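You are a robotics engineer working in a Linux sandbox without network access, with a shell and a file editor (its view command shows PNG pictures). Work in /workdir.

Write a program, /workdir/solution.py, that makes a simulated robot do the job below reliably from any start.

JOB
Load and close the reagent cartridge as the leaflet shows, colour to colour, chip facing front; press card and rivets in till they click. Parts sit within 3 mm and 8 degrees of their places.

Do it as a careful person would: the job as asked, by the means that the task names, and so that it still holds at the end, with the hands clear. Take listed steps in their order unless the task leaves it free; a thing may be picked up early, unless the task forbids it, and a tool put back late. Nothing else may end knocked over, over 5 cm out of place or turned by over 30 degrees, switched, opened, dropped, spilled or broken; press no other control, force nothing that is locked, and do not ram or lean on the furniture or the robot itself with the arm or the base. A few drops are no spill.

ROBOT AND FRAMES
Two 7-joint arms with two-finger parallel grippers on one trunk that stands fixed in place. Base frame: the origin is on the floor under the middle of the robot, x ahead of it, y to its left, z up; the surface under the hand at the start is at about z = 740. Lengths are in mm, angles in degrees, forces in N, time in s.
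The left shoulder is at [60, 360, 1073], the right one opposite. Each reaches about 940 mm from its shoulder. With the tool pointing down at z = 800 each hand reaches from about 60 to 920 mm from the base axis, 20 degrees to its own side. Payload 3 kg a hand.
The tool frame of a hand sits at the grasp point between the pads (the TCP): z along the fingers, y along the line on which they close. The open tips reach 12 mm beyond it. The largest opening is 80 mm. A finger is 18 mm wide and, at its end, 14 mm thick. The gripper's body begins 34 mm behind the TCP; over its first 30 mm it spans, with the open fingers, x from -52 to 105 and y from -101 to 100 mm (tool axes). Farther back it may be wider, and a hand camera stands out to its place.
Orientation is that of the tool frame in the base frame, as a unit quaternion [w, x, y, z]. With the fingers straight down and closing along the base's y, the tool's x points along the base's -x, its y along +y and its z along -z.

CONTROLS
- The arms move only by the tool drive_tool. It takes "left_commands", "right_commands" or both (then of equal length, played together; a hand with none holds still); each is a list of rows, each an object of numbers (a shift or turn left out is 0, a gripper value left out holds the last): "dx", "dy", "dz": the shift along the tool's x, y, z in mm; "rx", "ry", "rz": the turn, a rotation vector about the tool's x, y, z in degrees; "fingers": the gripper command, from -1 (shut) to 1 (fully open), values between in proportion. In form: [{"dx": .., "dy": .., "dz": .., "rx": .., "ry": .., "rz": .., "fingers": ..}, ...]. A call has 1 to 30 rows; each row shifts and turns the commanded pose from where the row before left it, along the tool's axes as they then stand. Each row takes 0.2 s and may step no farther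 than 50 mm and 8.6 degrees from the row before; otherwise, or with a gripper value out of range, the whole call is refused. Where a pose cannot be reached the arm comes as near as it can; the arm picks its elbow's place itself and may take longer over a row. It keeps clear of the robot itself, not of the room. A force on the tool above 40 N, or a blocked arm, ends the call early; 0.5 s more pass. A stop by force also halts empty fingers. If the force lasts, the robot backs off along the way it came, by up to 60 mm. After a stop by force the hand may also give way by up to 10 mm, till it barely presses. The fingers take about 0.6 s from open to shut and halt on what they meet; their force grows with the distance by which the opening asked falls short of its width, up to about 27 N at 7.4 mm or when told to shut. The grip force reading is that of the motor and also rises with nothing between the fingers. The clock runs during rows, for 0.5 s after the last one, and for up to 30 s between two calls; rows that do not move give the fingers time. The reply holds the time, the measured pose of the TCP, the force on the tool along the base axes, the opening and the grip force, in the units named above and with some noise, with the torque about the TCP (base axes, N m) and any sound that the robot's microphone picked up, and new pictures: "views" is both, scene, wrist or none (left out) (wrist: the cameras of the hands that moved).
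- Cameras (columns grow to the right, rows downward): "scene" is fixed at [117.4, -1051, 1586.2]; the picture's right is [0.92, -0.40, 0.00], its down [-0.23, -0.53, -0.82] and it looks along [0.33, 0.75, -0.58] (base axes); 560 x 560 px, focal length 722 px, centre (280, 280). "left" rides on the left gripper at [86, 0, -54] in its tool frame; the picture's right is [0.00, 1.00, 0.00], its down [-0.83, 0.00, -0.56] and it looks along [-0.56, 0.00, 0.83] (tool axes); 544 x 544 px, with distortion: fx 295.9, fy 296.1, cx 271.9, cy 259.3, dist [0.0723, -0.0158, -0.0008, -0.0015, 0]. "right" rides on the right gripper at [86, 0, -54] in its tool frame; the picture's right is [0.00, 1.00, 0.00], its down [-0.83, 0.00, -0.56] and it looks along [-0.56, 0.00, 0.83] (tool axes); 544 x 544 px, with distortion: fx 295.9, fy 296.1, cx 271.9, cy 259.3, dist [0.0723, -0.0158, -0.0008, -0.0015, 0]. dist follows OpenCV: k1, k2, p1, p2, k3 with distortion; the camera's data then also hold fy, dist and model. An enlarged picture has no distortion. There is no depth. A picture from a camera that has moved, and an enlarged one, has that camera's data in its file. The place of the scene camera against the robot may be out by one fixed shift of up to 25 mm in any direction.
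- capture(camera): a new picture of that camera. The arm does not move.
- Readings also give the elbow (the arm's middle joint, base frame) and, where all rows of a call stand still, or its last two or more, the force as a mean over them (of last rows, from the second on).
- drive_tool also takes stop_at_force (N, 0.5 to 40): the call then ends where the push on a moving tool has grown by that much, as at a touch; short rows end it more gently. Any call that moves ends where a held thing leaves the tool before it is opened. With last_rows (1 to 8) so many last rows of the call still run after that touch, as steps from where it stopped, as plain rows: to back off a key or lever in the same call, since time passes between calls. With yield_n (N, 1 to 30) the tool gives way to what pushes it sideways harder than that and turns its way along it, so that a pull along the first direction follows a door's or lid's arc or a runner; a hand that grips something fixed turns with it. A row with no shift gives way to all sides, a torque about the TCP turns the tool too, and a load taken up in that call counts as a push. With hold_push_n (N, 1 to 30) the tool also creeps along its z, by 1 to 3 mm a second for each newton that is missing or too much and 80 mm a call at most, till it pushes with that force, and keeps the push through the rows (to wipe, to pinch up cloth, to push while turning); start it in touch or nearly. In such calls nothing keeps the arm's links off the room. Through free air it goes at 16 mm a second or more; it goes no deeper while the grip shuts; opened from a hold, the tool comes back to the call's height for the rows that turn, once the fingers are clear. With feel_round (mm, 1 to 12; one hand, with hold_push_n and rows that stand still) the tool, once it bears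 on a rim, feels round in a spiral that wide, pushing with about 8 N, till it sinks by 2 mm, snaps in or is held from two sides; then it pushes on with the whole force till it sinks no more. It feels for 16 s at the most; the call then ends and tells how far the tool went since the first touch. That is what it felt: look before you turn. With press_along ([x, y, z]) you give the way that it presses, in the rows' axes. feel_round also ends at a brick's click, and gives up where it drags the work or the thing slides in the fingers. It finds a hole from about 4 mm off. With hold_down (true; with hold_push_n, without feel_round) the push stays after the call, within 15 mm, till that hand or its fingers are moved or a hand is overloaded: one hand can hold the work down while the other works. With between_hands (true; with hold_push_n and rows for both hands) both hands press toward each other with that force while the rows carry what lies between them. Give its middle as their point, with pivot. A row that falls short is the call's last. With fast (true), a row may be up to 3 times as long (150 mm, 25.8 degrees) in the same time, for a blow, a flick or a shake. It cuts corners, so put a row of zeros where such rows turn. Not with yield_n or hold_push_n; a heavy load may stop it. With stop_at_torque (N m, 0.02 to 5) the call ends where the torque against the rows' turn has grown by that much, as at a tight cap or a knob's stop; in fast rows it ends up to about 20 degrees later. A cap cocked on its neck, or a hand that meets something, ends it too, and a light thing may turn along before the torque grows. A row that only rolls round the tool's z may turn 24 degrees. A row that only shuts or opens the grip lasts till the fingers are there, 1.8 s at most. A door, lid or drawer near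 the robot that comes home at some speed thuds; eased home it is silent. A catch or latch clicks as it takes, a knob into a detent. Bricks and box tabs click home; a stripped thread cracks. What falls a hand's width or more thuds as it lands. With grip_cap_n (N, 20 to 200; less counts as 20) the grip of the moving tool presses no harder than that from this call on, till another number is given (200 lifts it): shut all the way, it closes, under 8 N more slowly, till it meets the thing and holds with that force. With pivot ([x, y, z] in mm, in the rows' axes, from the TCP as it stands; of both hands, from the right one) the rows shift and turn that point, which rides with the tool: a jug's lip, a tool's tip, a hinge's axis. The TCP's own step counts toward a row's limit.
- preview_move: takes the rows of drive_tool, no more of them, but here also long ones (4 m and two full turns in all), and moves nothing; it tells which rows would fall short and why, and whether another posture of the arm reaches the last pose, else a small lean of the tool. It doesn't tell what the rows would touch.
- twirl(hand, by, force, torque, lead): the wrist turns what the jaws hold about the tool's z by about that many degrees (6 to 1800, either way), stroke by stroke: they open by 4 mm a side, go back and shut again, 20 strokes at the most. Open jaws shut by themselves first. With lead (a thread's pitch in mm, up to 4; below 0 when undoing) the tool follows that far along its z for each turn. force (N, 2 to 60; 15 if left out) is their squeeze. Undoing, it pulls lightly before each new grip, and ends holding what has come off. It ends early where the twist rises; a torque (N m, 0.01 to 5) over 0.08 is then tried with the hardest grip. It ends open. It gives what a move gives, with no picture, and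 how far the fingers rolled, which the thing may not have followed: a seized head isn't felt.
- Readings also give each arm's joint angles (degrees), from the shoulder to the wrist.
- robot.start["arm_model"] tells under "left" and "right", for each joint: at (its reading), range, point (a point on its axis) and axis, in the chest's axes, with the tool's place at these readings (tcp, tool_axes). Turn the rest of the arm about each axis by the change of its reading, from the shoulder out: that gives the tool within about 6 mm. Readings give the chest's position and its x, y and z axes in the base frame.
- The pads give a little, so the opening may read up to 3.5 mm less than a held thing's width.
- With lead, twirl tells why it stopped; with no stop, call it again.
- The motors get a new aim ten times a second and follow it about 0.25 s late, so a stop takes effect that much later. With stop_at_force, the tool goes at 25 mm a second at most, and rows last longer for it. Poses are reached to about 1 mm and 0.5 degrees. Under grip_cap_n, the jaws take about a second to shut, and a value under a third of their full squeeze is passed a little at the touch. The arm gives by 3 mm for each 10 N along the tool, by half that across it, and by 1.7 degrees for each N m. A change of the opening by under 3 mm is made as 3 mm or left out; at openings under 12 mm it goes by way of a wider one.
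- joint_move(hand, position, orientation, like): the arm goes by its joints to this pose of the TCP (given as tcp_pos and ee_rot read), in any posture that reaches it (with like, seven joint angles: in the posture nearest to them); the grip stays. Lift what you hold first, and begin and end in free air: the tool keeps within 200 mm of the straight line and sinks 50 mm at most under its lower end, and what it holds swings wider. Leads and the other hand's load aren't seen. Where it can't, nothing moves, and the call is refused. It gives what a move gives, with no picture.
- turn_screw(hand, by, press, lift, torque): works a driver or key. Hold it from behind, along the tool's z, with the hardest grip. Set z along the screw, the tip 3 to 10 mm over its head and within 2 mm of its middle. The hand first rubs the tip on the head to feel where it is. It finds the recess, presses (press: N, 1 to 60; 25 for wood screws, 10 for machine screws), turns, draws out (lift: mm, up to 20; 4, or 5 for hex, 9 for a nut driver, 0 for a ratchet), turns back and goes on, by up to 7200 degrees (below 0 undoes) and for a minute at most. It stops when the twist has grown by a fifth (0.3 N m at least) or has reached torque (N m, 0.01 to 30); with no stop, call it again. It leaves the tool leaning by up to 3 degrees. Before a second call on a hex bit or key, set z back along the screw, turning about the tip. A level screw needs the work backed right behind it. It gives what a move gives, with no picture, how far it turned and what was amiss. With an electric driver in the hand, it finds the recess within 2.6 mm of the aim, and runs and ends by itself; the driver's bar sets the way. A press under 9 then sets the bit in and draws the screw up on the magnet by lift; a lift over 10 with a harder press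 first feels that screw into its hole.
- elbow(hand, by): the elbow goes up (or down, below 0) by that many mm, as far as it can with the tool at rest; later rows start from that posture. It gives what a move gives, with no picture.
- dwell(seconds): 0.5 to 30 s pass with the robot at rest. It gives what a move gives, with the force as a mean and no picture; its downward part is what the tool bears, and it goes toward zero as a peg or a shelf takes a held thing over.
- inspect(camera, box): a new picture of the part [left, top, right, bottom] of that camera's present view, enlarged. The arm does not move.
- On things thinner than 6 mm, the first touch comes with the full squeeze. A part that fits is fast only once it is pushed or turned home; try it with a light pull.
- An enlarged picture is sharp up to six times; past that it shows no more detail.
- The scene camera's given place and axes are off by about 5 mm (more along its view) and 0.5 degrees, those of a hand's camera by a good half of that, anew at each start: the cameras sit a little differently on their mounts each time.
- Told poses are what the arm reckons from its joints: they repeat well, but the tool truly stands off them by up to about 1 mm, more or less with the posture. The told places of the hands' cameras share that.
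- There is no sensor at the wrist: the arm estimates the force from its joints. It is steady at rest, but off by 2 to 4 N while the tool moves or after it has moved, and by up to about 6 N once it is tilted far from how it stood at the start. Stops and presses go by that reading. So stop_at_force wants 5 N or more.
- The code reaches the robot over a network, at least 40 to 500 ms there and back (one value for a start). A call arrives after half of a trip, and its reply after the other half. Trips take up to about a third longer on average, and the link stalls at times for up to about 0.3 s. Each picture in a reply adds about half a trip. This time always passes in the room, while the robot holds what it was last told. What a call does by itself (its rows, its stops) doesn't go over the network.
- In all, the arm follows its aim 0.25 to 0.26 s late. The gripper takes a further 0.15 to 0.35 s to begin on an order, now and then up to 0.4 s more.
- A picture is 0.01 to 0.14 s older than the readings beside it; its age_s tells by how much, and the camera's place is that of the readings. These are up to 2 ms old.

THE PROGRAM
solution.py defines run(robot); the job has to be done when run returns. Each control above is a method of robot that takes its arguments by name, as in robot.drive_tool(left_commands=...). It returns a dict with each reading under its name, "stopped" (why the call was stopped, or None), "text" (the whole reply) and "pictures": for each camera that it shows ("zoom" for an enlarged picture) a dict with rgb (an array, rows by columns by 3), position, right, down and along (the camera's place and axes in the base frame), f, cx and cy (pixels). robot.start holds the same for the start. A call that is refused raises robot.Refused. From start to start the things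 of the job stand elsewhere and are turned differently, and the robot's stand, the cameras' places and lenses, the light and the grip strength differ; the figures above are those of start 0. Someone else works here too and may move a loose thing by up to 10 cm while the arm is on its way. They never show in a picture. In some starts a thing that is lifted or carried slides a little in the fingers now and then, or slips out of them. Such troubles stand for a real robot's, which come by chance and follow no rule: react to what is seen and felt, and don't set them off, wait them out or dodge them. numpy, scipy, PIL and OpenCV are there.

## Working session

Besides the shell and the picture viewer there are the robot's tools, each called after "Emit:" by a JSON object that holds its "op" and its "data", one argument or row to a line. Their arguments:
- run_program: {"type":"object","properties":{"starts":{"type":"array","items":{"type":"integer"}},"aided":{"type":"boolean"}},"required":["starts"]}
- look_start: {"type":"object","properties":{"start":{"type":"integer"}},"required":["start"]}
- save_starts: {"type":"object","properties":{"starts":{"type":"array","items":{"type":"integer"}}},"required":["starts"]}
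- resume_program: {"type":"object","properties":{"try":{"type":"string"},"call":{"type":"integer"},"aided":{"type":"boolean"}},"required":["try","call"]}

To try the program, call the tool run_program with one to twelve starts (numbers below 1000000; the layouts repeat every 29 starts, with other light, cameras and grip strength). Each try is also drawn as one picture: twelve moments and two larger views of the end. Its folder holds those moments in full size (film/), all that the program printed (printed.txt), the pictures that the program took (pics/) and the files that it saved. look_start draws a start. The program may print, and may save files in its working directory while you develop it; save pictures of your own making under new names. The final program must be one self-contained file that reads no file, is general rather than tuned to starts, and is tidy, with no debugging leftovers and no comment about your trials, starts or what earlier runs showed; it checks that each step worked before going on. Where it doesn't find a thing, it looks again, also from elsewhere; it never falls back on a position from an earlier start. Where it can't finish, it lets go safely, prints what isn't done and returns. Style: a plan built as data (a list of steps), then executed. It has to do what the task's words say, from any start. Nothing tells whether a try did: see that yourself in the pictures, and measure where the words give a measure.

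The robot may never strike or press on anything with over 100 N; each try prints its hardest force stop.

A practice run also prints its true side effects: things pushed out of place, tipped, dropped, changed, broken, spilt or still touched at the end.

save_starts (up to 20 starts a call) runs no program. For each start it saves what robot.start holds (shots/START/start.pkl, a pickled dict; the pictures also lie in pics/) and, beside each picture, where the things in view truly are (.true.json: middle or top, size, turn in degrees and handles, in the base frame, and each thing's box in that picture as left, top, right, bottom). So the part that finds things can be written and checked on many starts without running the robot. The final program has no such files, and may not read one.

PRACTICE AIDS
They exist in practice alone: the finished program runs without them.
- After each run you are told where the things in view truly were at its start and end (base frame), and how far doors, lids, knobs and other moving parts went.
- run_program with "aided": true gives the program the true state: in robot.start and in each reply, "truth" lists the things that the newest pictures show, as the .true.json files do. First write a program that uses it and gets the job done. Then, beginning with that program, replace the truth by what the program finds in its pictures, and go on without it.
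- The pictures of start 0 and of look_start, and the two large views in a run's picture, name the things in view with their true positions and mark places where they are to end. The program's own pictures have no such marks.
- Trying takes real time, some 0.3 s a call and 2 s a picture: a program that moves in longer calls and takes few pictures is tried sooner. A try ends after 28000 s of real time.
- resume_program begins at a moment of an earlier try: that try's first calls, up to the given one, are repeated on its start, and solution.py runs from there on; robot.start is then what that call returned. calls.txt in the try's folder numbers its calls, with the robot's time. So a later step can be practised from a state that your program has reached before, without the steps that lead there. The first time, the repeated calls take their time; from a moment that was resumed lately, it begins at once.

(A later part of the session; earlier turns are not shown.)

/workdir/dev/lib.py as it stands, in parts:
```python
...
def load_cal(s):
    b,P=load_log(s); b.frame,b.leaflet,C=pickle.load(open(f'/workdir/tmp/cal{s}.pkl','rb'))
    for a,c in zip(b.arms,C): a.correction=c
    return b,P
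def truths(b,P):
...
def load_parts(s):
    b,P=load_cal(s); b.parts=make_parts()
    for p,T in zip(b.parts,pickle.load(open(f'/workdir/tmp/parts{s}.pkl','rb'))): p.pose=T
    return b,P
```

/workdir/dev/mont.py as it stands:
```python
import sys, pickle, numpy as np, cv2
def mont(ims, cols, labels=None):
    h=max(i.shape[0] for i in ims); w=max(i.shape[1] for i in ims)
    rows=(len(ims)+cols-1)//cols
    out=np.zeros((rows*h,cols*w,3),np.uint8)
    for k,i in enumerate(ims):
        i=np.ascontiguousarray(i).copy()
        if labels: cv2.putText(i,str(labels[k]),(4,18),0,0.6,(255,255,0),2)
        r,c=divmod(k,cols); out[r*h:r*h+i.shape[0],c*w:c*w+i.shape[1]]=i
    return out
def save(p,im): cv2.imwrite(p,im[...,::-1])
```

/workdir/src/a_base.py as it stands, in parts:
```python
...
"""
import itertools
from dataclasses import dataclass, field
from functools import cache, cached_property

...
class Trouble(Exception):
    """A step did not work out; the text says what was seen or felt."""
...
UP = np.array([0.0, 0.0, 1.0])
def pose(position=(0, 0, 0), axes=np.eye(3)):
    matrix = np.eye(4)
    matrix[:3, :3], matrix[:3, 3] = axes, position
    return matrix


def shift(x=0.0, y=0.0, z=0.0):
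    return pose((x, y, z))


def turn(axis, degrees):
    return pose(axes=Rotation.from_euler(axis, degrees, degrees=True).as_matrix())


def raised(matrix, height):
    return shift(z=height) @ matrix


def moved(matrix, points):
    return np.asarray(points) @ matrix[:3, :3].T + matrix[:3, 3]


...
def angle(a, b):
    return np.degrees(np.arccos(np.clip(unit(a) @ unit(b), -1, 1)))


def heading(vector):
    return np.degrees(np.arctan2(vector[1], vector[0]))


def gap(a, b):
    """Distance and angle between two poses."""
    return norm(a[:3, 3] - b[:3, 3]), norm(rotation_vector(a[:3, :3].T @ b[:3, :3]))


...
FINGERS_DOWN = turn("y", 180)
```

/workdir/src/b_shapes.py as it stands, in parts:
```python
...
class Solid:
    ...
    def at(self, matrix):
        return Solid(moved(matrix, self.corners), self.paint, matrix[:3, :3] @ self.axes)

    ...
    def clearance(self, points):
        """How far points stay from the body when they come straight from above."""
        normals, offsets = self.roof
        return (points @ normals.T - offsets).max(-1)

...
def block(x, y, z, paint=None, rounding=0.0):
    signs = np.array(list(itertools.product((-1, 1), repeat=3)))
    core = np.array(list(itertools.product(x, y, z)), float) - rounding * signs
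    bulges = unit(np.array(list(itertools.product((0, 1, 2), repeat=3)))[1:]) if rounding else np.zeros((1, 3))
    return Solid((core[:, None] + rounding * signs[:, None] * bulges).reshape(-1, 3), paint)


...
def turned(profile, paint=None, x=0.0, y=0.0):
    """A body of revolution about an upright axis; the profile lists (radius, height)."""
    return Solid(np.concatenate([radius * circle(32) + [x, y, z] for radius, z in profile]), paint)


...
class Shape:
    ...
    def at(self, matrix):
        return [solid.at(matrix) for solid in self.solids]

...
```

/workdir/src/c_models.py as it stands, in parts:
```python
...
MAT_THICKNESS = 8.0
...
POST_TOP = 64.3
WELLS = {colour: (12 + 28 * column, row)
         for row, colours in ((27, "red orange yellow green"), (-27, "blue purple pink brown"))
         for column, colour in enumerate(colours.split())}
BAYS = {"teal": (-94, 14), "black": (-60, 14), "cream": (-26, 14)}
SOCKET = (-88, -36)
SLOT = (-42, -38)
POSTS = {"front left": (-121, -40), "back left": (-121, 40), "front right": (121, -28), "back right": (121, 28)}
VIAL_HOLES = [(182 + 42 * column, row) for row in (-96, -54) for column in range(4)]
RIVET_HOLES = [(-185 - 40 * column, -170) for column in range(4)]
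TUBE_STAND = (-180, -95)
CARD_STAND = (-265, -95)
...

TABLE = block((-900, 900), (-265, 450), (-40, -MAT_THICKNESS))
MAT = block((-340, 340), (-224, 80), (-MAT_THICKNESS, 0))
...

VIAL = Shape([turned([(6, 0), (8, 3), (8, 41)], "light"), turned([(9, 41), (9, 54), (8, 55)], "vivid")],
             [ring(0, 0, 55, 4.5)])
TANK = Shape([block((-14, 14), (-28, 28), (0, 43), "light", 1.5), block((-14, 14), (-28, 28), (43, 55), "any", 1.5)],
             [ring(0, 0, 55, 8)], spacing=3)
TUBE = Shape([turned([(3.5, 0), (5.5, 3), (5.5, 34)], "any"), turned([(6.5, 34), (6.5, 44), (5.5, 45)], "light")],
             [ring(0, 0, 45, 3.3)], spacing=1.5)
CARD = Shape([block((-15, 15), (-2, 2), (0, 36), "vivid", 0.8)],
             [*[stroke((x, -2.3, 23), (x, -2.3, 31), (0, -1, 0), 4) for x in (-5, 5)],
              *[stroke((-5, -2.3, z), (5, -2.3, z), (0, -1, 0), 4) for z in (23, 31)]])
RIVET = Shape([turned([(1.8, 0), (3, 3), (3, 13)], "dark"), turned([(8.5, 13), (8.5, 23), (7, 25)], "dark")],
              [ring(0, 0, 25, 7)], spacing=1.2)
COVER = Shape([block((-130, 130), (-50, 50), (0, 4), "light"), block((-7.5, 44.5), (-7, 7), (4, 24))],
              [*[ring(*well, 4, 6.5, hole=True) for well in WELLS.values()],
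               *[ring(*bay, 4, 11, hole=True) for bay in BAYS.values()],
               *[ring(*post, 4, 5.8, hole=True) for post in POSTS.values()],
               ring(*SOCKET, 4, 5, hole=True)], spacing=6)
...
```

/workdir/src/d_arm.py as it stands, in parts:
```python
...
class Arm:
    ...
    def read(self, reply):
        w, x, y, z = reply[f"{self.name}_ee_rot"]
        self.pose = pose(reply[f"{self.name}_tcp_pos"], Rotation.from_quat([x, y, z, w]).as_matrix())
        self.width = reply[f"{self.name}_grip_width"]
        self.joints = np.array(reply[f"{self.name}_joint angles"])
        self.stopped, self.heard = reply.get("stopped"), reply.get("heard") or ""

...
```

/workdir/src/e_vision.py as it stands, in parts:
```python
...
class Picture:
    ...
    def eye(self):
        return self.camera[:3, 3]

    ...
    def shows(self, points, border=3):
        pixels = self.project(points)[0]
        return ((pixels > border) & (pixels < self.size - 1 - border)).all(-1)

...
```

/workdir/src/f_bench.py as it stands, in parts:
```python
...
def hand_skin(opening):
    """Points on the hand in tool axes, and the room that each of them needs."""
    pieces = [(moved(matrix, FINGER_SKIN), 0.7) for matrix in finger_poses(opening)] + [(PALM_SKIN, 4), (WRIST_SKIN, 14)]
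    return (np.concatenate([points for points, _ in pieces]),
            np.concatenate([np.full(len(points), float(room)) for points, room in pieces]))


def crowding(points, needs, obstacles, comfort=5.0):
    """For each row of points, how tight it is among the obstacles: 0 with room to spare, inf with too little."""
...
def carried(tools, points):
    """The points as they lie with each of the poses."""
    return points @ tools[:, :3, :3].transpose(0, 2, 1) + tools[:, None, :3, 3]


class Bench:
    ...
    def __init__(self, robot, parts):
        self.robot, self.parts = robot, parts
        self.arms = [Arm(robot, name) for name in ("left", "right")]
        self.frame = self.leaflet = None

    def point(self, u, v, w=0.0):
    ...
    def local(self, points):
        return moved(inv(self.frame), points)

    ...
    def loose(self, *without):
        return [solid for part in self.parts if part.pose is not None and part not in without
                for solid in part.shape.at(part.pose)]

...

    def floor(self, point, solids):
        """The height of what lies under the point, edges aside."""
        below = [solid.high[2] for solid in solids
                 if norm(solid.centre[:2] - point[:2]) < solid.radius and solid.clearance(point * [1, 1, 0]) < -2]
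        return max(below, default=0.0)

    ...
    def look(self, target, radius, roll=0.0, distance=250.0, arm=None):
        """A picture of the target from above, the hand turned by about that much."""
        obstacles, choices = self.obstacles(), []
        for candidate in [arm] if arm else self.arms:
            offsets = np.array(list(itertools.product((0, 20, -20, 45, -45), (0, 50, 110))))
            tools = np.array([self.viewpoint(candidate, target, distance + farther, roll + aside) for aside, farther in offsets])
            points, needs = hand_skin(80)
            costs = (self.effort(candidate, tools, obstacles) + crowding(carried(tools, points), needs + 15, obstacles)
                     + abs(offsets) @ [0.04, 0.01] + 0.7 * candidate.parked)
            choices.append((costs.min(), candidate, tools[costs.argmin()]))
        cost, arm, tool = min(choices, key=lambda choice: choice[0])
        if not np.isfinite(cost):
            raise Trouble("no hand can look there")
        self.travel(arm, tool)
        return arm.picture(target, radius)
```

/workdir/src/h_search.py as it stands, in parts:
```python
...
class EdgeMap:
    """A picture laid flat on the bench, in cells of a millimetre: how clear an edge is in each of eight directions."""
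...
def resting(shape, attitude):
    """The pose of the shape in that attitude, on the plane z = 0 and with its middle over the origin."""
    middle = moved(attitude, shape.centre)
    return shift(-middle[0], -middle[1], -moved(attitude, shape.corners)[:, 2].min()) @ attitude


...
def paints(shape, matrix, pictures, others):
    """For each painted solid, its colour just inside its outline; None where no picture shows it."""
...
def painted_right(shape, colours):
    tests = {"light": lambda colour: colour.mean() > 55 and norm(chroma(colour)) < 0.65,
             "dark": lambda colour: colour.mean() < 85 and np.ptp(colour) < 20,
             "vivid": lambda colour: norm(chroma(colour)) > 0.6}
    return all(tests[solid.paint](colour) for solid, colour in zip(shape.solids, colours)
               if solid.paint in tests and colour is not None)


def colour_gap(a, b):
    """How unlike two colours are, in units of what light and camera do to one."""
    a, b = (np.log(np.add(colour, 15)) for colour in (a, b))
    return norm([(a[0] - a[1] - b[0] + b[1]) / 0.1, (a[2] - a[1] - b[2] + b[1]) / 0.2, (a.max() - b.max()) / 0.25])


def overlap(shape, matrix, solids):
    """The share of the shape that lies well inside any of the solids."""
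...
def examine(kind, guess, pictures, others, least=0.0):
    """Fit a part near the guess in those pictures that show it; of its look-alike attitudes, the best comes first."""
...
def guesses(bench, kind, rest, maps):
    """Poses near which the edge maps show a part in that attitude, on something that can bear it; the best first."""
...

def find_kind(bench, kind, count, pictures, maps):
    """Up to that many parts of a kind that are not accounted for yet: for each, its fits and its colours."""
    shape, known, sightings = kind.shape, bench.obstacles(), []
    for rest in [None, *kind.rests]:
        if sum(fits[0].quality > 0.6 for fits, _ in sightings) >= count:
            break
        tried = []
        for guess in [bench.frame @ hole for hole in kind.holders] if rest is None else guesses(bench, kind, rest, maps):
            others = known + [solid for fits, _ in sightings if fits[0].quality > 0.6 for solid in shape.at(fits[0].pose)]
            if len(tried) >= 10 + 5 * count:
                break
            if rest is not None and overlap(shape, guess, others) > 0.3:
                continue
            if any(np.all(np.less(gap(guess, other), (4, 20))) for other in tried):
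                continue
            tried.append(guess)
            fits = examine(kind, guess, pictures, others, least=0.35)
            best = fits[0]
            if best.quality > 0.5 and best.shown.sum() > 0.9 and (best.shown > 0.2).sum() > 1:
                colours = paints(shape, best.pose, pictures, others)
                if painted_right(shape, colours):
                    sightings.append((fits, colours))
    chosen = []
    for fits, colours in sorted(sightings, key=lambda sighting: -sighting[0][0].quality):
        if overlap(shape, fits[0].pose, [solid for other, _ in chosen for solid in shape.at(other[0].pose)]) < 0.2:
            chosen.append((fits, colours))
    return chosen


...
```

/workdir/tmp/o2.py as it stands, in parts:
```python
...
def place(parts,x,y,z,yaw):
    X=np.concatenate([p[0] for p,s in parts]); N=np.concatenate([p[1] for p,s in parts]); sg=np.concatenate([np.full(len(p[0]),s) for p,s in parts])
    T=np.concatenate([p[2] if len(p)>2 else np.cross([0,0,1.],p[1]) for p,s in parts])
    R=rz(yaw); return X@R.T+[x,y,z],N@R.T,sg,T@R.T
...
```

View /workdir/tmp/pv.png

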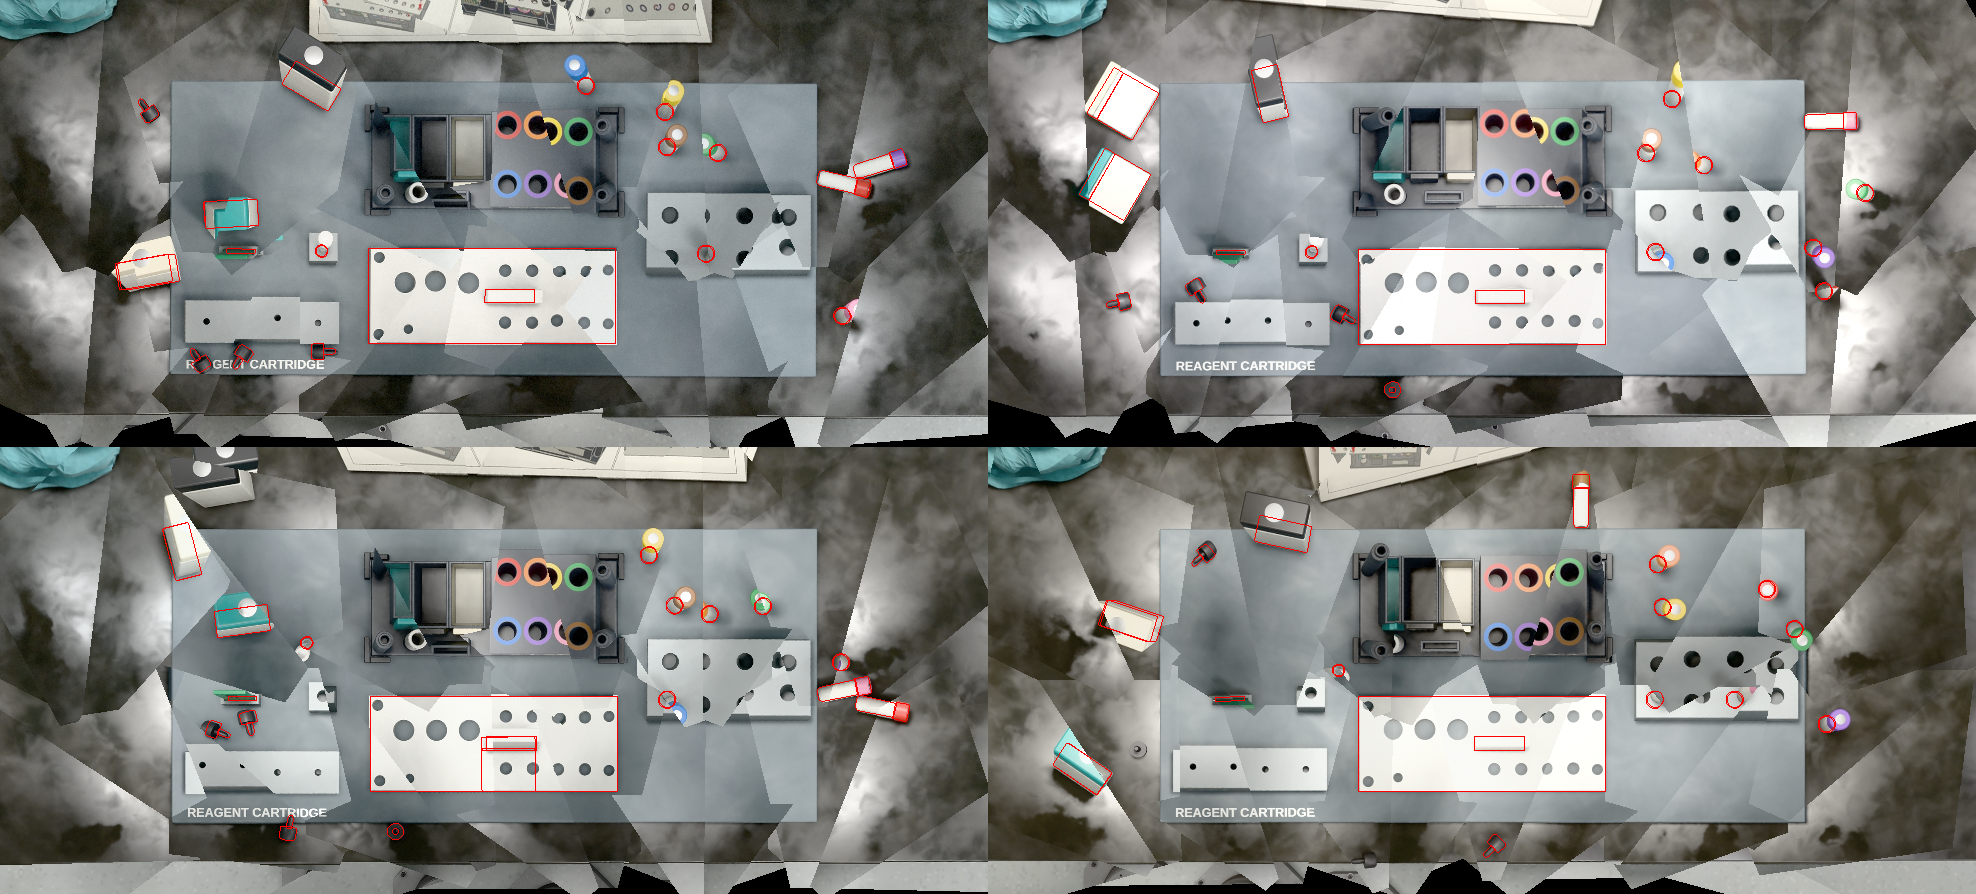

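```bash
cd /workdir && python3 - <<'E'
import re
def sub(f,a,b,n=1):
    s=open(f).read(); assert s.count(a)>=1,(f,a); open(f,'w').write(s.replace(a,b) if n==0 else s.replace(a,b,n))
m='src/c_models.py'
sub(m,'(-900, 900), (-265, 450)','(-900, 900), (-275, 450)')
sub(m,'turned([(6, 0), (8, 3), (8, 41)], "light"), turned([(9, 41), (9, 54), (8, 55)], "vivid")','turned([(6, 0), (8, 3), (8, 42)], "light"), turned([(9, 42), (9, 54), (8, 55)], "vivid")')
sub(m,'turned([(3.5, 0), (5.5, 3), (5.5, 34)], "any"), turned([(6.5, 34), (6.5, 44), (5.5, 45)], "light")','turned([(3.5, 0), (5.5, 3), (5.5, 34.5)], "any"), turned([(6.6, 34.5), (6.6, 44), (5.5, 45)], "light")')
sub(m,'block((-15, 15), (-2, 2), (0, 36), "vivid", 0.8)','block((-14.9, 14.9), (-2, 2), (0, 36), "vivid", 0.8)')
sub(m,'(x, -2.3, 31), (0, -1, 0), 4)','(x, -2.3, 31.5), (0, -1, 0), 4)')
sub(m,'for z in (23, 31)]','for z in (23, 31.5)]')
sub(m,'turned([(8.5, 13), (8.5, 23), (7, 25)], "dark")','turned([(8.4, 13), (8.4, 23), (7, 25)], "dark")')
sub('src/a_base.py','import itertools\n','import itertools\nfrom contextlib import suppress\n')
E
cat > src/c_parts.py <<'E'


# ---------------------------------------------------------------- the parts

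@dataclass(eq=False)
class Grip:
    """How the hand sits on a part."""
    tool: np.ndarray     # in the part's axes
    width: float
    penalty: float = 0.0


def grip(width, height, lean=0, out=0.0, across=0.0, skew=0, spin=0, penalty=0.0):
    """The pads' middle at that height and so far off the part's axis, the hand leaning from the axis toward x."""
    middle = turn("z", spin) @ shift(out, across, height)
    return Grip(middle @ turn("y", lean) @ FINGERS_DOWN @ turn("z", skew) @ shift(z=-3), width, penalty)


def low_grip(width, height, lean, half, **more):
    """A grip from above on a lying part, half being half its thickness: the fingertips just clear the ground."""
    tilt = np.radians(lean)
    return grip(width, height, lean, max(1.5 + 9 * (abs(np.cos(tilt)) + abs(np.sin(tilt))) - half, 0), **more)


def round_grips(radius, length, top, side):
    """Grips on the cap of a round part, standing or lying, and clumsier ones that free it from a tight place."""
    return [grip(2 * radius, top), grip(2 * radius, top + 3, penalty=0.8), grip(2 * radius, top + 2, 20, penalty=1.5),
            *[low_grip(2 * radius, side, lean, radius - 0.3) for lean in (60, 70)],
            *[low_grip(2 * radius, height, 90, radius - 0.5, skew=skew, penalty=1.5)
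              for height in (side, side + 4, length / 2) for skew in (0, 180)],
            *[low_grip(length, length / 2, 90, radius - 0.5, across=across, skew=skew, penalty=2)
              for across in (-4, 0, 4) for skew in (90, -90)],
            grip(2 * radius, length - 14, 150, 3.5)]


def tipped(degrees):
    return turn("y", -degrees)


UPRIGHT, ON_SIDE, ON_EDGE, ON_HEAD = np.eye(4), tipped(90), turn("x", 90), tipped(180)
END_FOR_END = [UPRIGHT, ON_HEAD]


@dataclass(eq=False)
class Kind:
    """What parts of one sort share."""
    shape: Shape
    symmetry: int        # the least turn about its own axis, in degrees, that leaves it alike; 0 if it is round
    rests: list          # the attitudes in which it is searched for, the likelier first
    lookalikes: list     # turns about its middle that leave its outline much the same
    grips: list
    stances: list        # the attitudes in which it may be set down on the way
    holders: list = ()   # the holes and stands, in bench axes, that hold it upright
    step: int = 2        # how finely pictures are searched for it
    catch: float = 0.0   # how far above its seat the catch begins, if it clicks in


COVERS = Kind(COVER, 360, [UPRIGHT], [UPRIGHT, turn("z", 180)],
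              [grip(14, 15, out=4, skew=skew) for skew in (0, 180)], [], step=6)
TANKS = Kind(TANK, 180, [UPRIGHT, ON_SIDE, ON_EDGE], [turn("x", 90 * count) for count in range(4)],
             [grip(56, 45), grip(56, 47, 20, penalty=1.5), grip(56, 42, 60, 2), grip(56, 42, 70, 2), grip(56, 14, 150, 3),
              *[grip(28, 45, out=out, spin=90, penalty=2) for out in (-15, 0, 15)],
              *[grip(56, height, 90, 4, skew=skew, penalty=1.5) for height in (15, 28, 42) for skew in (0, 180)],
              *[grip(55, 27.5, 90, 4, across, skew, penalty=2) for across in (-14, 0, 14) for skew in (90, -90)],
              grip(28, 42, 60, 14, spin=90)], [UPRIGHT, ON_SIDE, tipped(100)], step=3)
VIALS = Kind(VIAL, 0, [UPRIGHT, tipped(88.5)], END_FOR_END, round_grips(9, 55, 46, 45), [UPRIGHT, tipped(88.5)],
             [shift(*hole, 2) for hole in VIAL_HOLES])
TUBES = Kind(TUBE, 0, [UPRIGHT, tipped(88.5)], END_FOR_END, round_grips(6.6, 45, 39, 38), [UPRIGHT, tipped(88.5)],
             [shift(*TUBE_STAND, 2)])
CARDS = Kind(CARD, 360, [UPRIGHT, ON_EDGE], [a @ b for a in END_FOR_END for b in (UPRIGHT, turn("z", 180))],
             [*[grip(4, 31, skew=skew) for skew in (0, 180)],
              *[low_grip(30, 30, lean, 2.5, spin=spin) for lean in (60, 70) for spin in (90, -90)]], [],
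             [shift(*CARD_STAND)], catch=4.5)
RIVETS = Kind(RIVET, 0, [ON_SIDE, ON_HEAD, tipped(102)], [UPRIGHT],
              [*round_grips(8.4, 25, 23.5, 22),
               *[low_grip(6, 2.5, 90, 8, skew=skew, penalty=2.5) for skew in (0, 180)],
               *[low_grip(25, 19, 90, 8, across=across, skew=skew, penalty=6)
                 for across in (-3, 0, 3) for skew in (25, 45, 135, 155, 205, 225, 315, 335)]],
              [ON_SIDE, tipped(105)], [shift(*hole, 3.2) for hole in RIVET_HOLES], catch=4)
KINDS = [COVERS, TANKS, VIALS, TUBES, CARDS, RIVETS]

CAP_COLOURS = {"red": (204, 63, 50), "orange": (205, 117, 46), "yellow": (210, 184, 65), "green": (50, 140, 72),
               "blue": (44, 99, 165), "purple": (126, 86, 176), "pink": (227, 142, 167), "brown": (112, 75, 42),
               "teal": (33, 135, 131), "black": (32, 36, 35), "cream": (215, 207, 180)}


@dataclass(eq=False)
class Part:
    """One part: where it belongs (bench axes), and where it is as far as that is known (base axes)."""
    name: str
    kind: Kind
    seat: np.ndarray
    colour: tuple = None
    pose: np.ndarray = None
    trace: np.ndarray = None     # where it was last known to be, once it is lost
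    clicked: bool = False

    @property
    def shape(self):
        return self.kind.shape

    @property
    def middle(self):
        return moved(self.pose, self.shape.centre)

    def lose(self):
        if self.pose is not None:
            self.trace, self.pose = self.middle, None


def make_parts():
    return [*[Part(f"{colour} tank", TANKS, shift(*bay, 4.7), CAP_COLOURS[colour]) for colour, bay in BAYS.items()],
            *[Part(f"{colour} vial", VIALS, shift(*well, 4.7), CAP_COLOURS[colour]) for colour, well in WELLS.items()],
            Part("chip card", CARDS, shift(*SLOT, 20)),
            Part("library tube", TUBES, shift(*SOCKET, 15)),
            Part("cover", COVERS, shift(z=60)),
            *[Part(f"{corner} rivet", RIVETS, shift(*post, POST_TOP - 13)) for corner, post in POSTS.items()]]
E
cat > src/j_plan.py <<'E'


# ---------------------------------------------------------------- choosing grips

LEAST_GAP = 5.0      # how much wider than a part the fingers open at the least
HOVER = 65.0         # how far above its grip the hand waits and looks


@dataclass
class Move:
    """One hand takes a part at the start pose and lets go of it at the goal (poses of the part, base axes)."""
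    cost: float
    part: Part
    arm: Arm
    grip: Grip
    start: np.ndarray
    goal: np.ndarray
    seats: bool = False


def alike(kind, matrix):
    """The poses in which the part looks as it does in this one."""
    first = 0 if kind.symmetry or abs(matrix[2, 2]) > 0.999 else heading(matrix[2, :2])
    return np.array([matrix @ turn("z", first + spin) for spin in range(0, 360, kind.symmetry or 15)])


def grounded(bench, part):
    """The part's pose with the small error of its measured height taken out."""
    points = bench.local(moved(part.pose, part.shape.skin))
    height = min(TABLE.clearance(points).min(), MAT.clearance(points).min())
    return raised(part.pose, -height) if abs(height) < 2.5 else part.pose


def holds(bench, poses, choices, obstacles):
    """For each (arm, grip) that fits one of the part's poses among the obstacles: the least cost, and that pose."""
    rows = []
    for hold in dict.fromkeys(hold for _, hold in choices):
        tools = poses @ hold.tool
        level = np.flatnonzero((tools[:, 2, 2] < -0.25) & (abs(tools[:, 2, 1]) < 0.24))
        if len(level):
            points, needs = hand_skin(hold.width + LEAST_GAP)
            costs = crowding(carried(tools[level], points), needs, obstacles) + 3 * abs(tools[level, 2, 1])
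            rows += [(hold, index, cost) for index, cost in zip(level, costs) if np.isfinite(cost)]
    best = {}
    for arm in bench.hands:
        own = [row for row in rows if (arm, row[0]) in choices]
        if own:
            tools = np.array([poses[index] @ hold.tool for hold, index, _ in own])
            efforts = bench.effort(arm, np.r_[tools, raised(tools, HOVER)], obstacles).reshape(2, -1).max(0)
            for (hold, index, cost), effort in zip(own, efforts):
                if cost + effort < best.get((arm, hold), [np.inf])[0]:
                    best[arm, hold] = cost + effort, poses[index]
    return best


def joined(part, starts, goals, **more):
    """The cheapest move with a hold that fits at both ends, or None."""
    moves = [Move(starts[arm, hold][0] + cost + hold.penalty + 0.4 * arm.parked, part, arm, hold, starts[arm, hold][1],
                  goal, **more) for (arm, hold), (cost, goal) in goals.items() if (arm, hold) in starts]
    return cheapest(moves)


def cheapest(moves):
    return min(filter(None, moves), key=lambda move: move.cost, default=None)


def free_spots(bench, part):
    """A few points far apart on which the part can be set down with room about it."""
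    grid = np.array(list(itertools.product(range(-440, 441, 20), range(-200, 61, 20), [-100.0])))
    points = moved(bench.frame, grid)
    room = np.min([solid.clearance(points) for solid in bench.obstacles(part) if solid.high[2] > bench.frame[2, 3] + 2], 0)
    inward = -MAT.clearance(grid)
    room[abs(inward) < part.shape.radius + 12] = 0
    points[:, 2] = bench.frame[2, 3] - MAT_THICKNESS * (inward < 0)
    merit, spots = np.minimum(room, 90) + 15 * (inward > 0), []
    while len(spots) < 7 and room.max() > part.shape.radius + 15:
        spots.append(points[np.where(room > part.shape.radius + 15, merit, -1).argmax()])
        room[norm(points - spots[-1], axis=1) < 120] = 0
    return spots


def halts(bench, part):
    """The places where the part can be left on its way; for each, the poses that it may have there."""
    kind = part.kind
    turns = np.array([turn("z", yaw) for yaw in range(0, 360, 20)])
    places = [pose(spot) @ turns @ resting(part.shape, stance) for spot in free_spots(bench, part) for stance in kind.stances]
    empty = [bench.frame @ holder for holder in kind.holders
             if overlap(part.shape, bench.frame @ holder, bench.loose(part)) == 0]
    return places + [alike(kind, holder) for holder in empty if not kind.stances]


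def plan_onward(bench, part, starts, may_seat=True):
    """The best move from those holds: into the seat, or else to a place from which the next grip leads there."""
    kind, obstacles = part.kind, bench.obstacles(part)
    choices = {(arm, hold) for arm in bench.hands for hold in kind.grips} | set(starts)
    seats = holds(bench, alike(kind, raised(bench.frame @ part.seat, kind.catch)), choices, obstacles)
    moves = [joined(part, starts, seats, seats=True) if may_seat else None]
    if not moves[0] or moves[0].cost > 7:
        for poses in halts(bench, part):
            move = joined(part, starts, holds(bench, poses, starts, obstacles))
            if move:
                onward = joined(part, holds(bench, alike(kind, move.goal), seats, obstacles), seats)
                move.cost += 3 + min(onward.cost if onward else np.inf, 15)
                moves.append(move)
    return cheapest(moves)


def plan_move(bench, part, may_seat=True):
    choices = {(arm, hold) for arm in bench.hands for hold in part.kind.grips}
    starts = holds(bench, alike(part.kind, grounded(bench, part)), choices, bench.obstacles())
    return plan_onward(bench, part, starts, may_seat) if starts else None


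def next_move(bench, parts):
    """A move that brings one of the parts on, the first if it is easy; failing that, one that makes room."""
    moves = []
    for part in parts:
        moves.append(plan_move(bench, part))
        if moves[-1] and moves[-1].cost < 5:
            return moves[-1]
    if any(moves):
        return cheapest(moves)
    others = [part for part in bench.parts if part.pose is not None and part not in parts and not bench.is_seated(part)]
    for other in sorted(others, key=lambda other: norm(other.middle - parts[0].middle)):
        if norm(other.middle - parts[0].middle) < 150 and (move := plan_move(bench, other, may_seat=False)):
            return move
    raise Trouble(f"no grip fits on the {parts[0].name}")
E
python3 - <<'E'
def sub(f,a,b):
    s=open(f).read(); assert s.count(a)==1,(f,a,s.count(a)); open(f,'w').write(s.replace(a,b))
f='/workdir/src/f_bench.py'
sub(f,'''        self.frame = self.leaflet = None
''','''        self.hands = list(self.arms)      # the arms that are fit for work
        self.frame = self.leaflet = None
''')
sub(f,'''    def floor(self''','''    def misfit(self, part):
        """How far the part is from its seat: sideways (mm), upward (mm) and in angle."""
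        if part.pose is None:
            return np.full(3, np.inf)
        offset = inv(self.frame @ part.seat) @ part.pose
        away = moved(offset, part.shape.centre) - part.shape.centre
        span = part.kind.symmetry
        twist = (heading(offset[:, 0]) + span / 2) % span - span / 2 if span else 0
        return np.array([norm(away[:2]), away[2], np.hypot(angle(offset[:3, 2], UP), twist)])

    def is_seated(self, part):
        return bool((abs(self.misfit(part)) < (3, 2.5, 6)).all())

    def floor(self''')
sub(f,'for candidate in [arm] if arm else self.arms:','for candidate in [arm] if arm else self.hands:')
f='/workdir/src/h_search.py'
s=open(f).read()
i=s.index('def find_kind')
s=s[:i]+'''def distinct(shape, sightings):
    """Of sightings that overlap, only the best."""
    chosen = []
    for fits, colours in sorted(sightings, key=lambda sighting: -sighting[0][0].quality):
        if overlap(shape, fits[0].pose, [solid for other, _ in chosen for solid in shape.at(other[0].pose)]) < 0.2:
            chosen.append((fits, colours))
    return chosen


def find_kind(bench, missing, pictures, maps):
    """Things that look like the missing parts, all of one kind: for each, its fits and its colours."""
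    kind, known, sightings = missing[0].kind, bench.obstacles(), []
    shape, holes = kind.shape, list(kind.holders)
    holes += [raised(part.seat, height) for part in missing if part.trace is not None for height in (0, 6, 14, 28)]
    for rest in [None, *kind.rests]:
        if sum(fits[0].quality > 0.66 for fits, _ in sightings) >= len(missing):
            break
        tried = []
        for guess in [bench.frame @ hole for hole in holes] if rest is None else guesses(bench, kind, rest, maps):
            others = known + [solid for fits, _ in sightings if fits[0].quality > 0.66 for solid in shape.at(fits[0].pose)]
            if rest is not None and (len(tried) >= 10 + 5 * len(missing) or overlap(shape, guess, others) > 0.3):
                continue
            if any(np.all(np.less(gap(guess, other), (4, 20))) for other in tried):
                continue
            tried.append(guess)
            fits = examine(kind, guess, pictures, others, least=0.35)
            best = fits[0]
            if best.quality > 0.5 and best.shown.sum() > 0.6 and (best.shown > 0.15).sum() > 1:
                colours = paints(shape, best.pose, pictures, others)
                if painted_right(shape, colours) and overlap(shape, best.pose, bench.loose()) < 0.2:
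                    sightings = distinct(shape, sightings + [(fits, colours)])
    return sightings


def find_parts(bench, pictures, levels=(-4,)):
    """Search the pictures for the parts whose place is not known; levels are the heights on which they may lie.

    Gives the parts that were found but might be the other way round.
    """
    maps = [EdgeMap(picture, bench.frame[2, 3] + level) for picture in pictures for level in levels]
    doubtful = []
    for kind in KINDS:
        missing = [part for part in bench.parts if part.kind is kind and part.pose is None]
        sightings = find_kind(bench, missing, pictures, maps) if missing else []
        costs = np.zeros((len(missing), len(sightings)))
        for (row, part), (column, (fits, colours)) in itertools.product(enumerate(missing), enumerate(sightings)):
            mismatch = 0 if not part.colour else np.inf if colours[1] is None else colour_gap(colours[1], part.colour)
            if mismatch < 4.8:
                costs[row, column] = mismatch ** 2 / 4 - 30 * fits[0].quality
        for row, column in zip(*linear_sum_assignment(costs)):
            if costs[row, column] < 0:
                best, *rivals = sightings[column][0]
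                missing[row].pose = best.pose
                if rivals and best.evidence - rivals[0].evidence < 15:
                    doubtful.append(missing[row])
    return doubtful
'''
open(f,'w').write(s)
E
cat > dev/det.py <<'E'
exec(open('/workdir/dev/lib.py').read())
from multiprocessing import Pool
cv2.setNumThreads(1)
DEBUG={}; _fk=find_kind
def find_kind(b,m,p,mp):
    r=_fk(b,m,p,mp); DEBUG[m[0].kind]=r; return r
def job(s):
    b,P=load_cal(s); b.parts=make_parts(); T=truths(b,P); t=time.time(); pics=P['survey']
    d=find_parts(b,pics); t=time.time()-t; msg=['amb '+p.name for p in d]
    for p in b.parts:
        if p.pose is None: msg.append('MISSING '+p.name); continue
        q=[f[0].quality for f,_ in DEBUG[p.kind] if f[0].pose is p.pose][0]
        c=p.middle; w=p.name.split()
        tr=[x for x in T if w[-1] in x['name'] and (not p.colour or x['name'].startswith(w[0]))]
        x=min(tr,key=lambda x:norm(c-x['centre'])); e=norm(c-x['centre']); tilt=angle(p.pose[:3,2],UP)
        if p.kind is RIVETS and e>3:
            if q<.62: msg.append('riv? %s t%d q%.2f'%(b.local(c).round(),tilt,q))
        elif e>3 or abs(tilt-x['tilt'])>4 or q<.6: msg.append('BAD %s e%.1f tilt %d/%d q%.2f'%(p.name,e,tilt,x['tilt'],q))
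    for k,S in DEBUG.items():
        n=sum(p.kind is k for p in b.parts)
        if len(S)>n: msg.append('extra %s %.2f|'%(KINDS.index(k),S[n-1][0][0].quality)+str([(round(f[0].quality,2),b.local(moved(f[0].pose,k.shape.centre)).round().tolist()) for f,_ in S[n:n+2]]))
    pickle.dump([p.pose for p in b.parts],open(f'/workdir/tmp/parts{s}.pkl','wb'))
    return '%d (%ds) '%(s,t)+'; '.join(msg)
S=list(map(int,sys.argv[1:])) or [0,1,2,4,5,8,11,14,16,18,20,23,28]
with Pool(2) as pool:
    for r in pool.imap(job,S): print(r,flush=True)
E
export OMP_NUM_THREADS=1 OPENBLAS_NUM_THREADS=1; time python3 dev/det.py
```

```text
0 (23s) 
1 (28s) amb chip card; riv? [-426. -220.    0.] t88 q0.53; extra 1 0.83|[(0.51, [-312.0, -212.0, 27.0])]
2 (31s) amb chip card
4 (28s) amb chip card
5 (26s) 
8 (26s) riv? [-189. -229.    2.] t102 q0.56; extra 1 0.68|[(0.56, [-52.0, -210.0, 16.0])]
11 (28s) MISSING red vial; extra 1 0.79|[(0.58, [-220.0, -209.0, 22.0]), (0.55, [-281.0, -209.0, 22.0])]
14 (41s) extra 1 0.78|[(0.51, [-289.0, -209.0, 19.0])]
16 (44s) amb chip card
18 (26s) amb chip card
20 (19s) 
23 (20s) 
28 (26s) MISSING back right rivet
real	3m18.251s
user	6m9.419s
sys	0m1.686s
```

```bash
cd /workdir && cat > dev/plan.py <<'E'
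exec(open('/workdir/dev/lib.py').read())
from multiprocessing import Pool
cv2.setNumThreads(1)
def desc(g):
    z=g.tool[:3,2]; return 'w%d l%d p%.1f'%(g.width,round(angle(-z,UP)),g.penalty)
def job(s):
    b,P=load_parts(s); t=time.time(); msg=[]
    for group in (b.parts[:3],b.parts[3:7],b.parts[7:11],b.parts[11:13],b.parts[13:14],b.parts[14:]):
        for n in range(12):
            left=[p for p in group if p.pose is not None and not b.is_seated(p)]
            if not left: break
            try: m=next_move(b,left)
            except Trouble as e: msg.append('!!'+str(e)); break
            for a in b.arms: a.parked=a is not m.arm
            if not m.seats or m.cost>5:
                tl=lambda T:round(angle(-(T@m.grip.tool)[:3,2],UP))
                msg.append('%s %s c%.1f %s t%d>%d %s'%(m.part.name,m.arm.name[0],m.cost,desc(m.grip),tl(m.start),tl(m.goal),'' if m.seats else b.local(m.goal[:3,3]).round()[:2]))
            m.part.pose=b.frame@m.part.seat if m.seats else m.goal
            if not m.seats and -.5<m.goal[2,2]<-.1: m.part.pose=pose(m.goal[:3,3]*[1,1,0]+[0,0,748 if MAT.clearance(b.local(m.goal[:3,3])*[1,1,0]-[0,0,50])<0 else 740])@turn('z',heading(m.goal[:3,2])+180)@resting(m.part.shape,ON_SIDE)
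        else: msg.append('!!loop')
    return '%d (%ds) '%(s,time.time()-t)+'; '.join(msg)
S=list(map(int,sys.argv[1:])) or [0,1,2,4,5,8,11,14,16,18,20,23,28]
with Pool(2) as pool:
    for r in pool.imap(job,S): print(r,flush=True)
E
export OMP_NUM_THREADS=1 OPENBLAS_NUM_THREADS=1; time python3 dev/plan.py 0 4
```

```text
0 (18s) back left rivet r c8.3 w16 l90 p1.5 t0>0 [ -47. -179.]; back right rivet l c8.5 w16 l90 p1.5 t0>0 [  69. -151.]; front right rivet r c8.7 w25 l90 p2.0 t1>0 [ -59. -168.]
4 (15s) cream tank l c5.4 w28 l60 p0.0 t70>60 [-260.    0.]; purple vial r c4.3 w18 l70 p0.0 t18>70 [260.  20.]; red vial r c4.3 w18 l70 p0.0 t19>70 [440. -80.]; front right rivet r c9.2 w25 l90 p2.0 t0>0 [ 369. -195.]; back right rivet l c9.8 w6 l90 p2.5 t0>0 [ -72. -179.]; back left rivet r c10.5 w6 l90 p2.5 t0>0 [ -72. -183.]
real	0m18.843s
user	0m33.973s
sys	0m0.465s
```

```bash
cd /workdir && cat > /tmp/w.py <<'E'
exec(open('/workdir/dev/lib.py').read())
b,P=load_parts(11)
t=[x for x in truths(b,P) if x['name'].startswith('red')][0]; print(t, b.local(np.array(t['centre'])))
c=np.array(t['centre'],float); print([p.shows(c) for p in P['survey']].count(True),len(P['survey']))
f=examine(VIALS,pose(c-[0,0,27.5]),P['survey'],b.obstacles()); print(f[0].quality,f[0].shown.round(2)); col=paints(VIAL,f[0].pose,P['survey'],b.obstacles()); print(col,colour_gap(col[1],CAP_COLOURS['red']))
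E
python3 /tmp/w.py
```

```text
{'name': 'red reagent vial', 'centre': [577.0, -215.0, 767.0], 'size': [18.0, 18.0, 55.0], 'yaw': 2.0, 'tilt': 0, 'foot_top_z': [740.0, 795.0]} [ 387.75 -102.01   18.92]
5 24
0.8576837191678447 [0.47 1.   1.   0.8  0.47]
[array([80., 63., 58.]), array([121.5,  17. ,   5. ])] 4.810004619035727
```

```bash
cd /workdir && python3 - <<'E'
f='/workdir/src/h_search.py'
s=open(f).read()
a='''            if mismatch < 4.8:
'''
assert a in s
s=s.replace(a,'''            if mismatch < 7 and fits[0].quality - 0.03 * mismatch > 0.5:
''')
open(f,'w').write(s)
E
cat > /tmp/w.py <<'E'
exec(open('/workdir/dev/lib.py').read())
b,P=load_parts(int(sys.argv[1]))
for p in b.parts[:14]: p.pose=b.frame@p.seat
ch={(a,g) for a in b.arms for g in RIVETS.grips[:5]}
f=lambda H:' '.join('%s%d:%.1f'%(a.name[0],RIVETS.grips.index(g),c) for (a,g),(c,_) in H.items())
for p in b.parts[14:]:
    print(p.name,b.local(p.middle).round(),'t',round(angle(p.pose[:3,2],UP)),'h',round(heading(p.pose[:3,2])),'pick',f(holds(b,alike(RIVETS,grounded(b,p)),ch,b.obstacles())),'| seat',f(holds(b,alike(RIVETS,raised(b.frame@p.seat,4)),ch,b.obstacles(p))))
    for g in RIVETS.grips[3:5]:
        T=alike(RIVETS,grounded(b,p))[0]@g.tool; pts,nd=hand_skin(22); W=moved(T,pts)
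        print('   ',[(i,round(float((s.clearance(W)-nd).min()),1),pts[(s.clearance(W)-nd).argmin()].round().tolist()) for i,s in enumerate(b.obstacles()) if (s.clearance(W)-nd).min()<0])
E
python3 /tmp/w.py 0
```

```text
front left rivet [-269. -218.    9.] t 90 h -109 pick r4:1.3 r3:1.7 | seat l4:0.7 l1:0.0 l3:0.9 l0:0.0 l2:0.0 r4:0.7 r1:0.0 r3:1.0 r0:0.0 r2:0.0
    []
    []
back left rivet [-196. -241.    2.] t 90 h 19 pick  | seat l4:0.7 l1:0.0 l3:1.0 l0:0.0 l2:0.0 r4:1.1 r1:0.2 r3:1.0 r0:0.2 r2:0.0
    [(1, -3.4, [9.0, 25.0, 8.0])]
    [(1, -3.7, [9.0, 25.0, 12.0])]
front right rivet [-356. -172.    0.] t 89 h -169 pick  | seat l4:1.2 l3:1.2 l2:0.0 r4:0.7 r1:0.0 r3:0.9 r0:0.0 r2:0.0
    [(1, -6.7, [9.0, -25.0, 12.0]), (4, -1.0, [5.0, -29.0, -9.0])]
    [(1, -6.6, [9.0, -25.0, 12.0]), (4, -1.1, [9.0, -29.0, -6.0])]
back right rivet [-405.   -5.    1.] t 90 h -60 pick  | seat l2:2.5 r4:0.7 r1:0.0 r3:1.0 r0:0.0 r2:0.0
    [(1, -0.4, [97.0, 13.0, -49.0])]
    []
```

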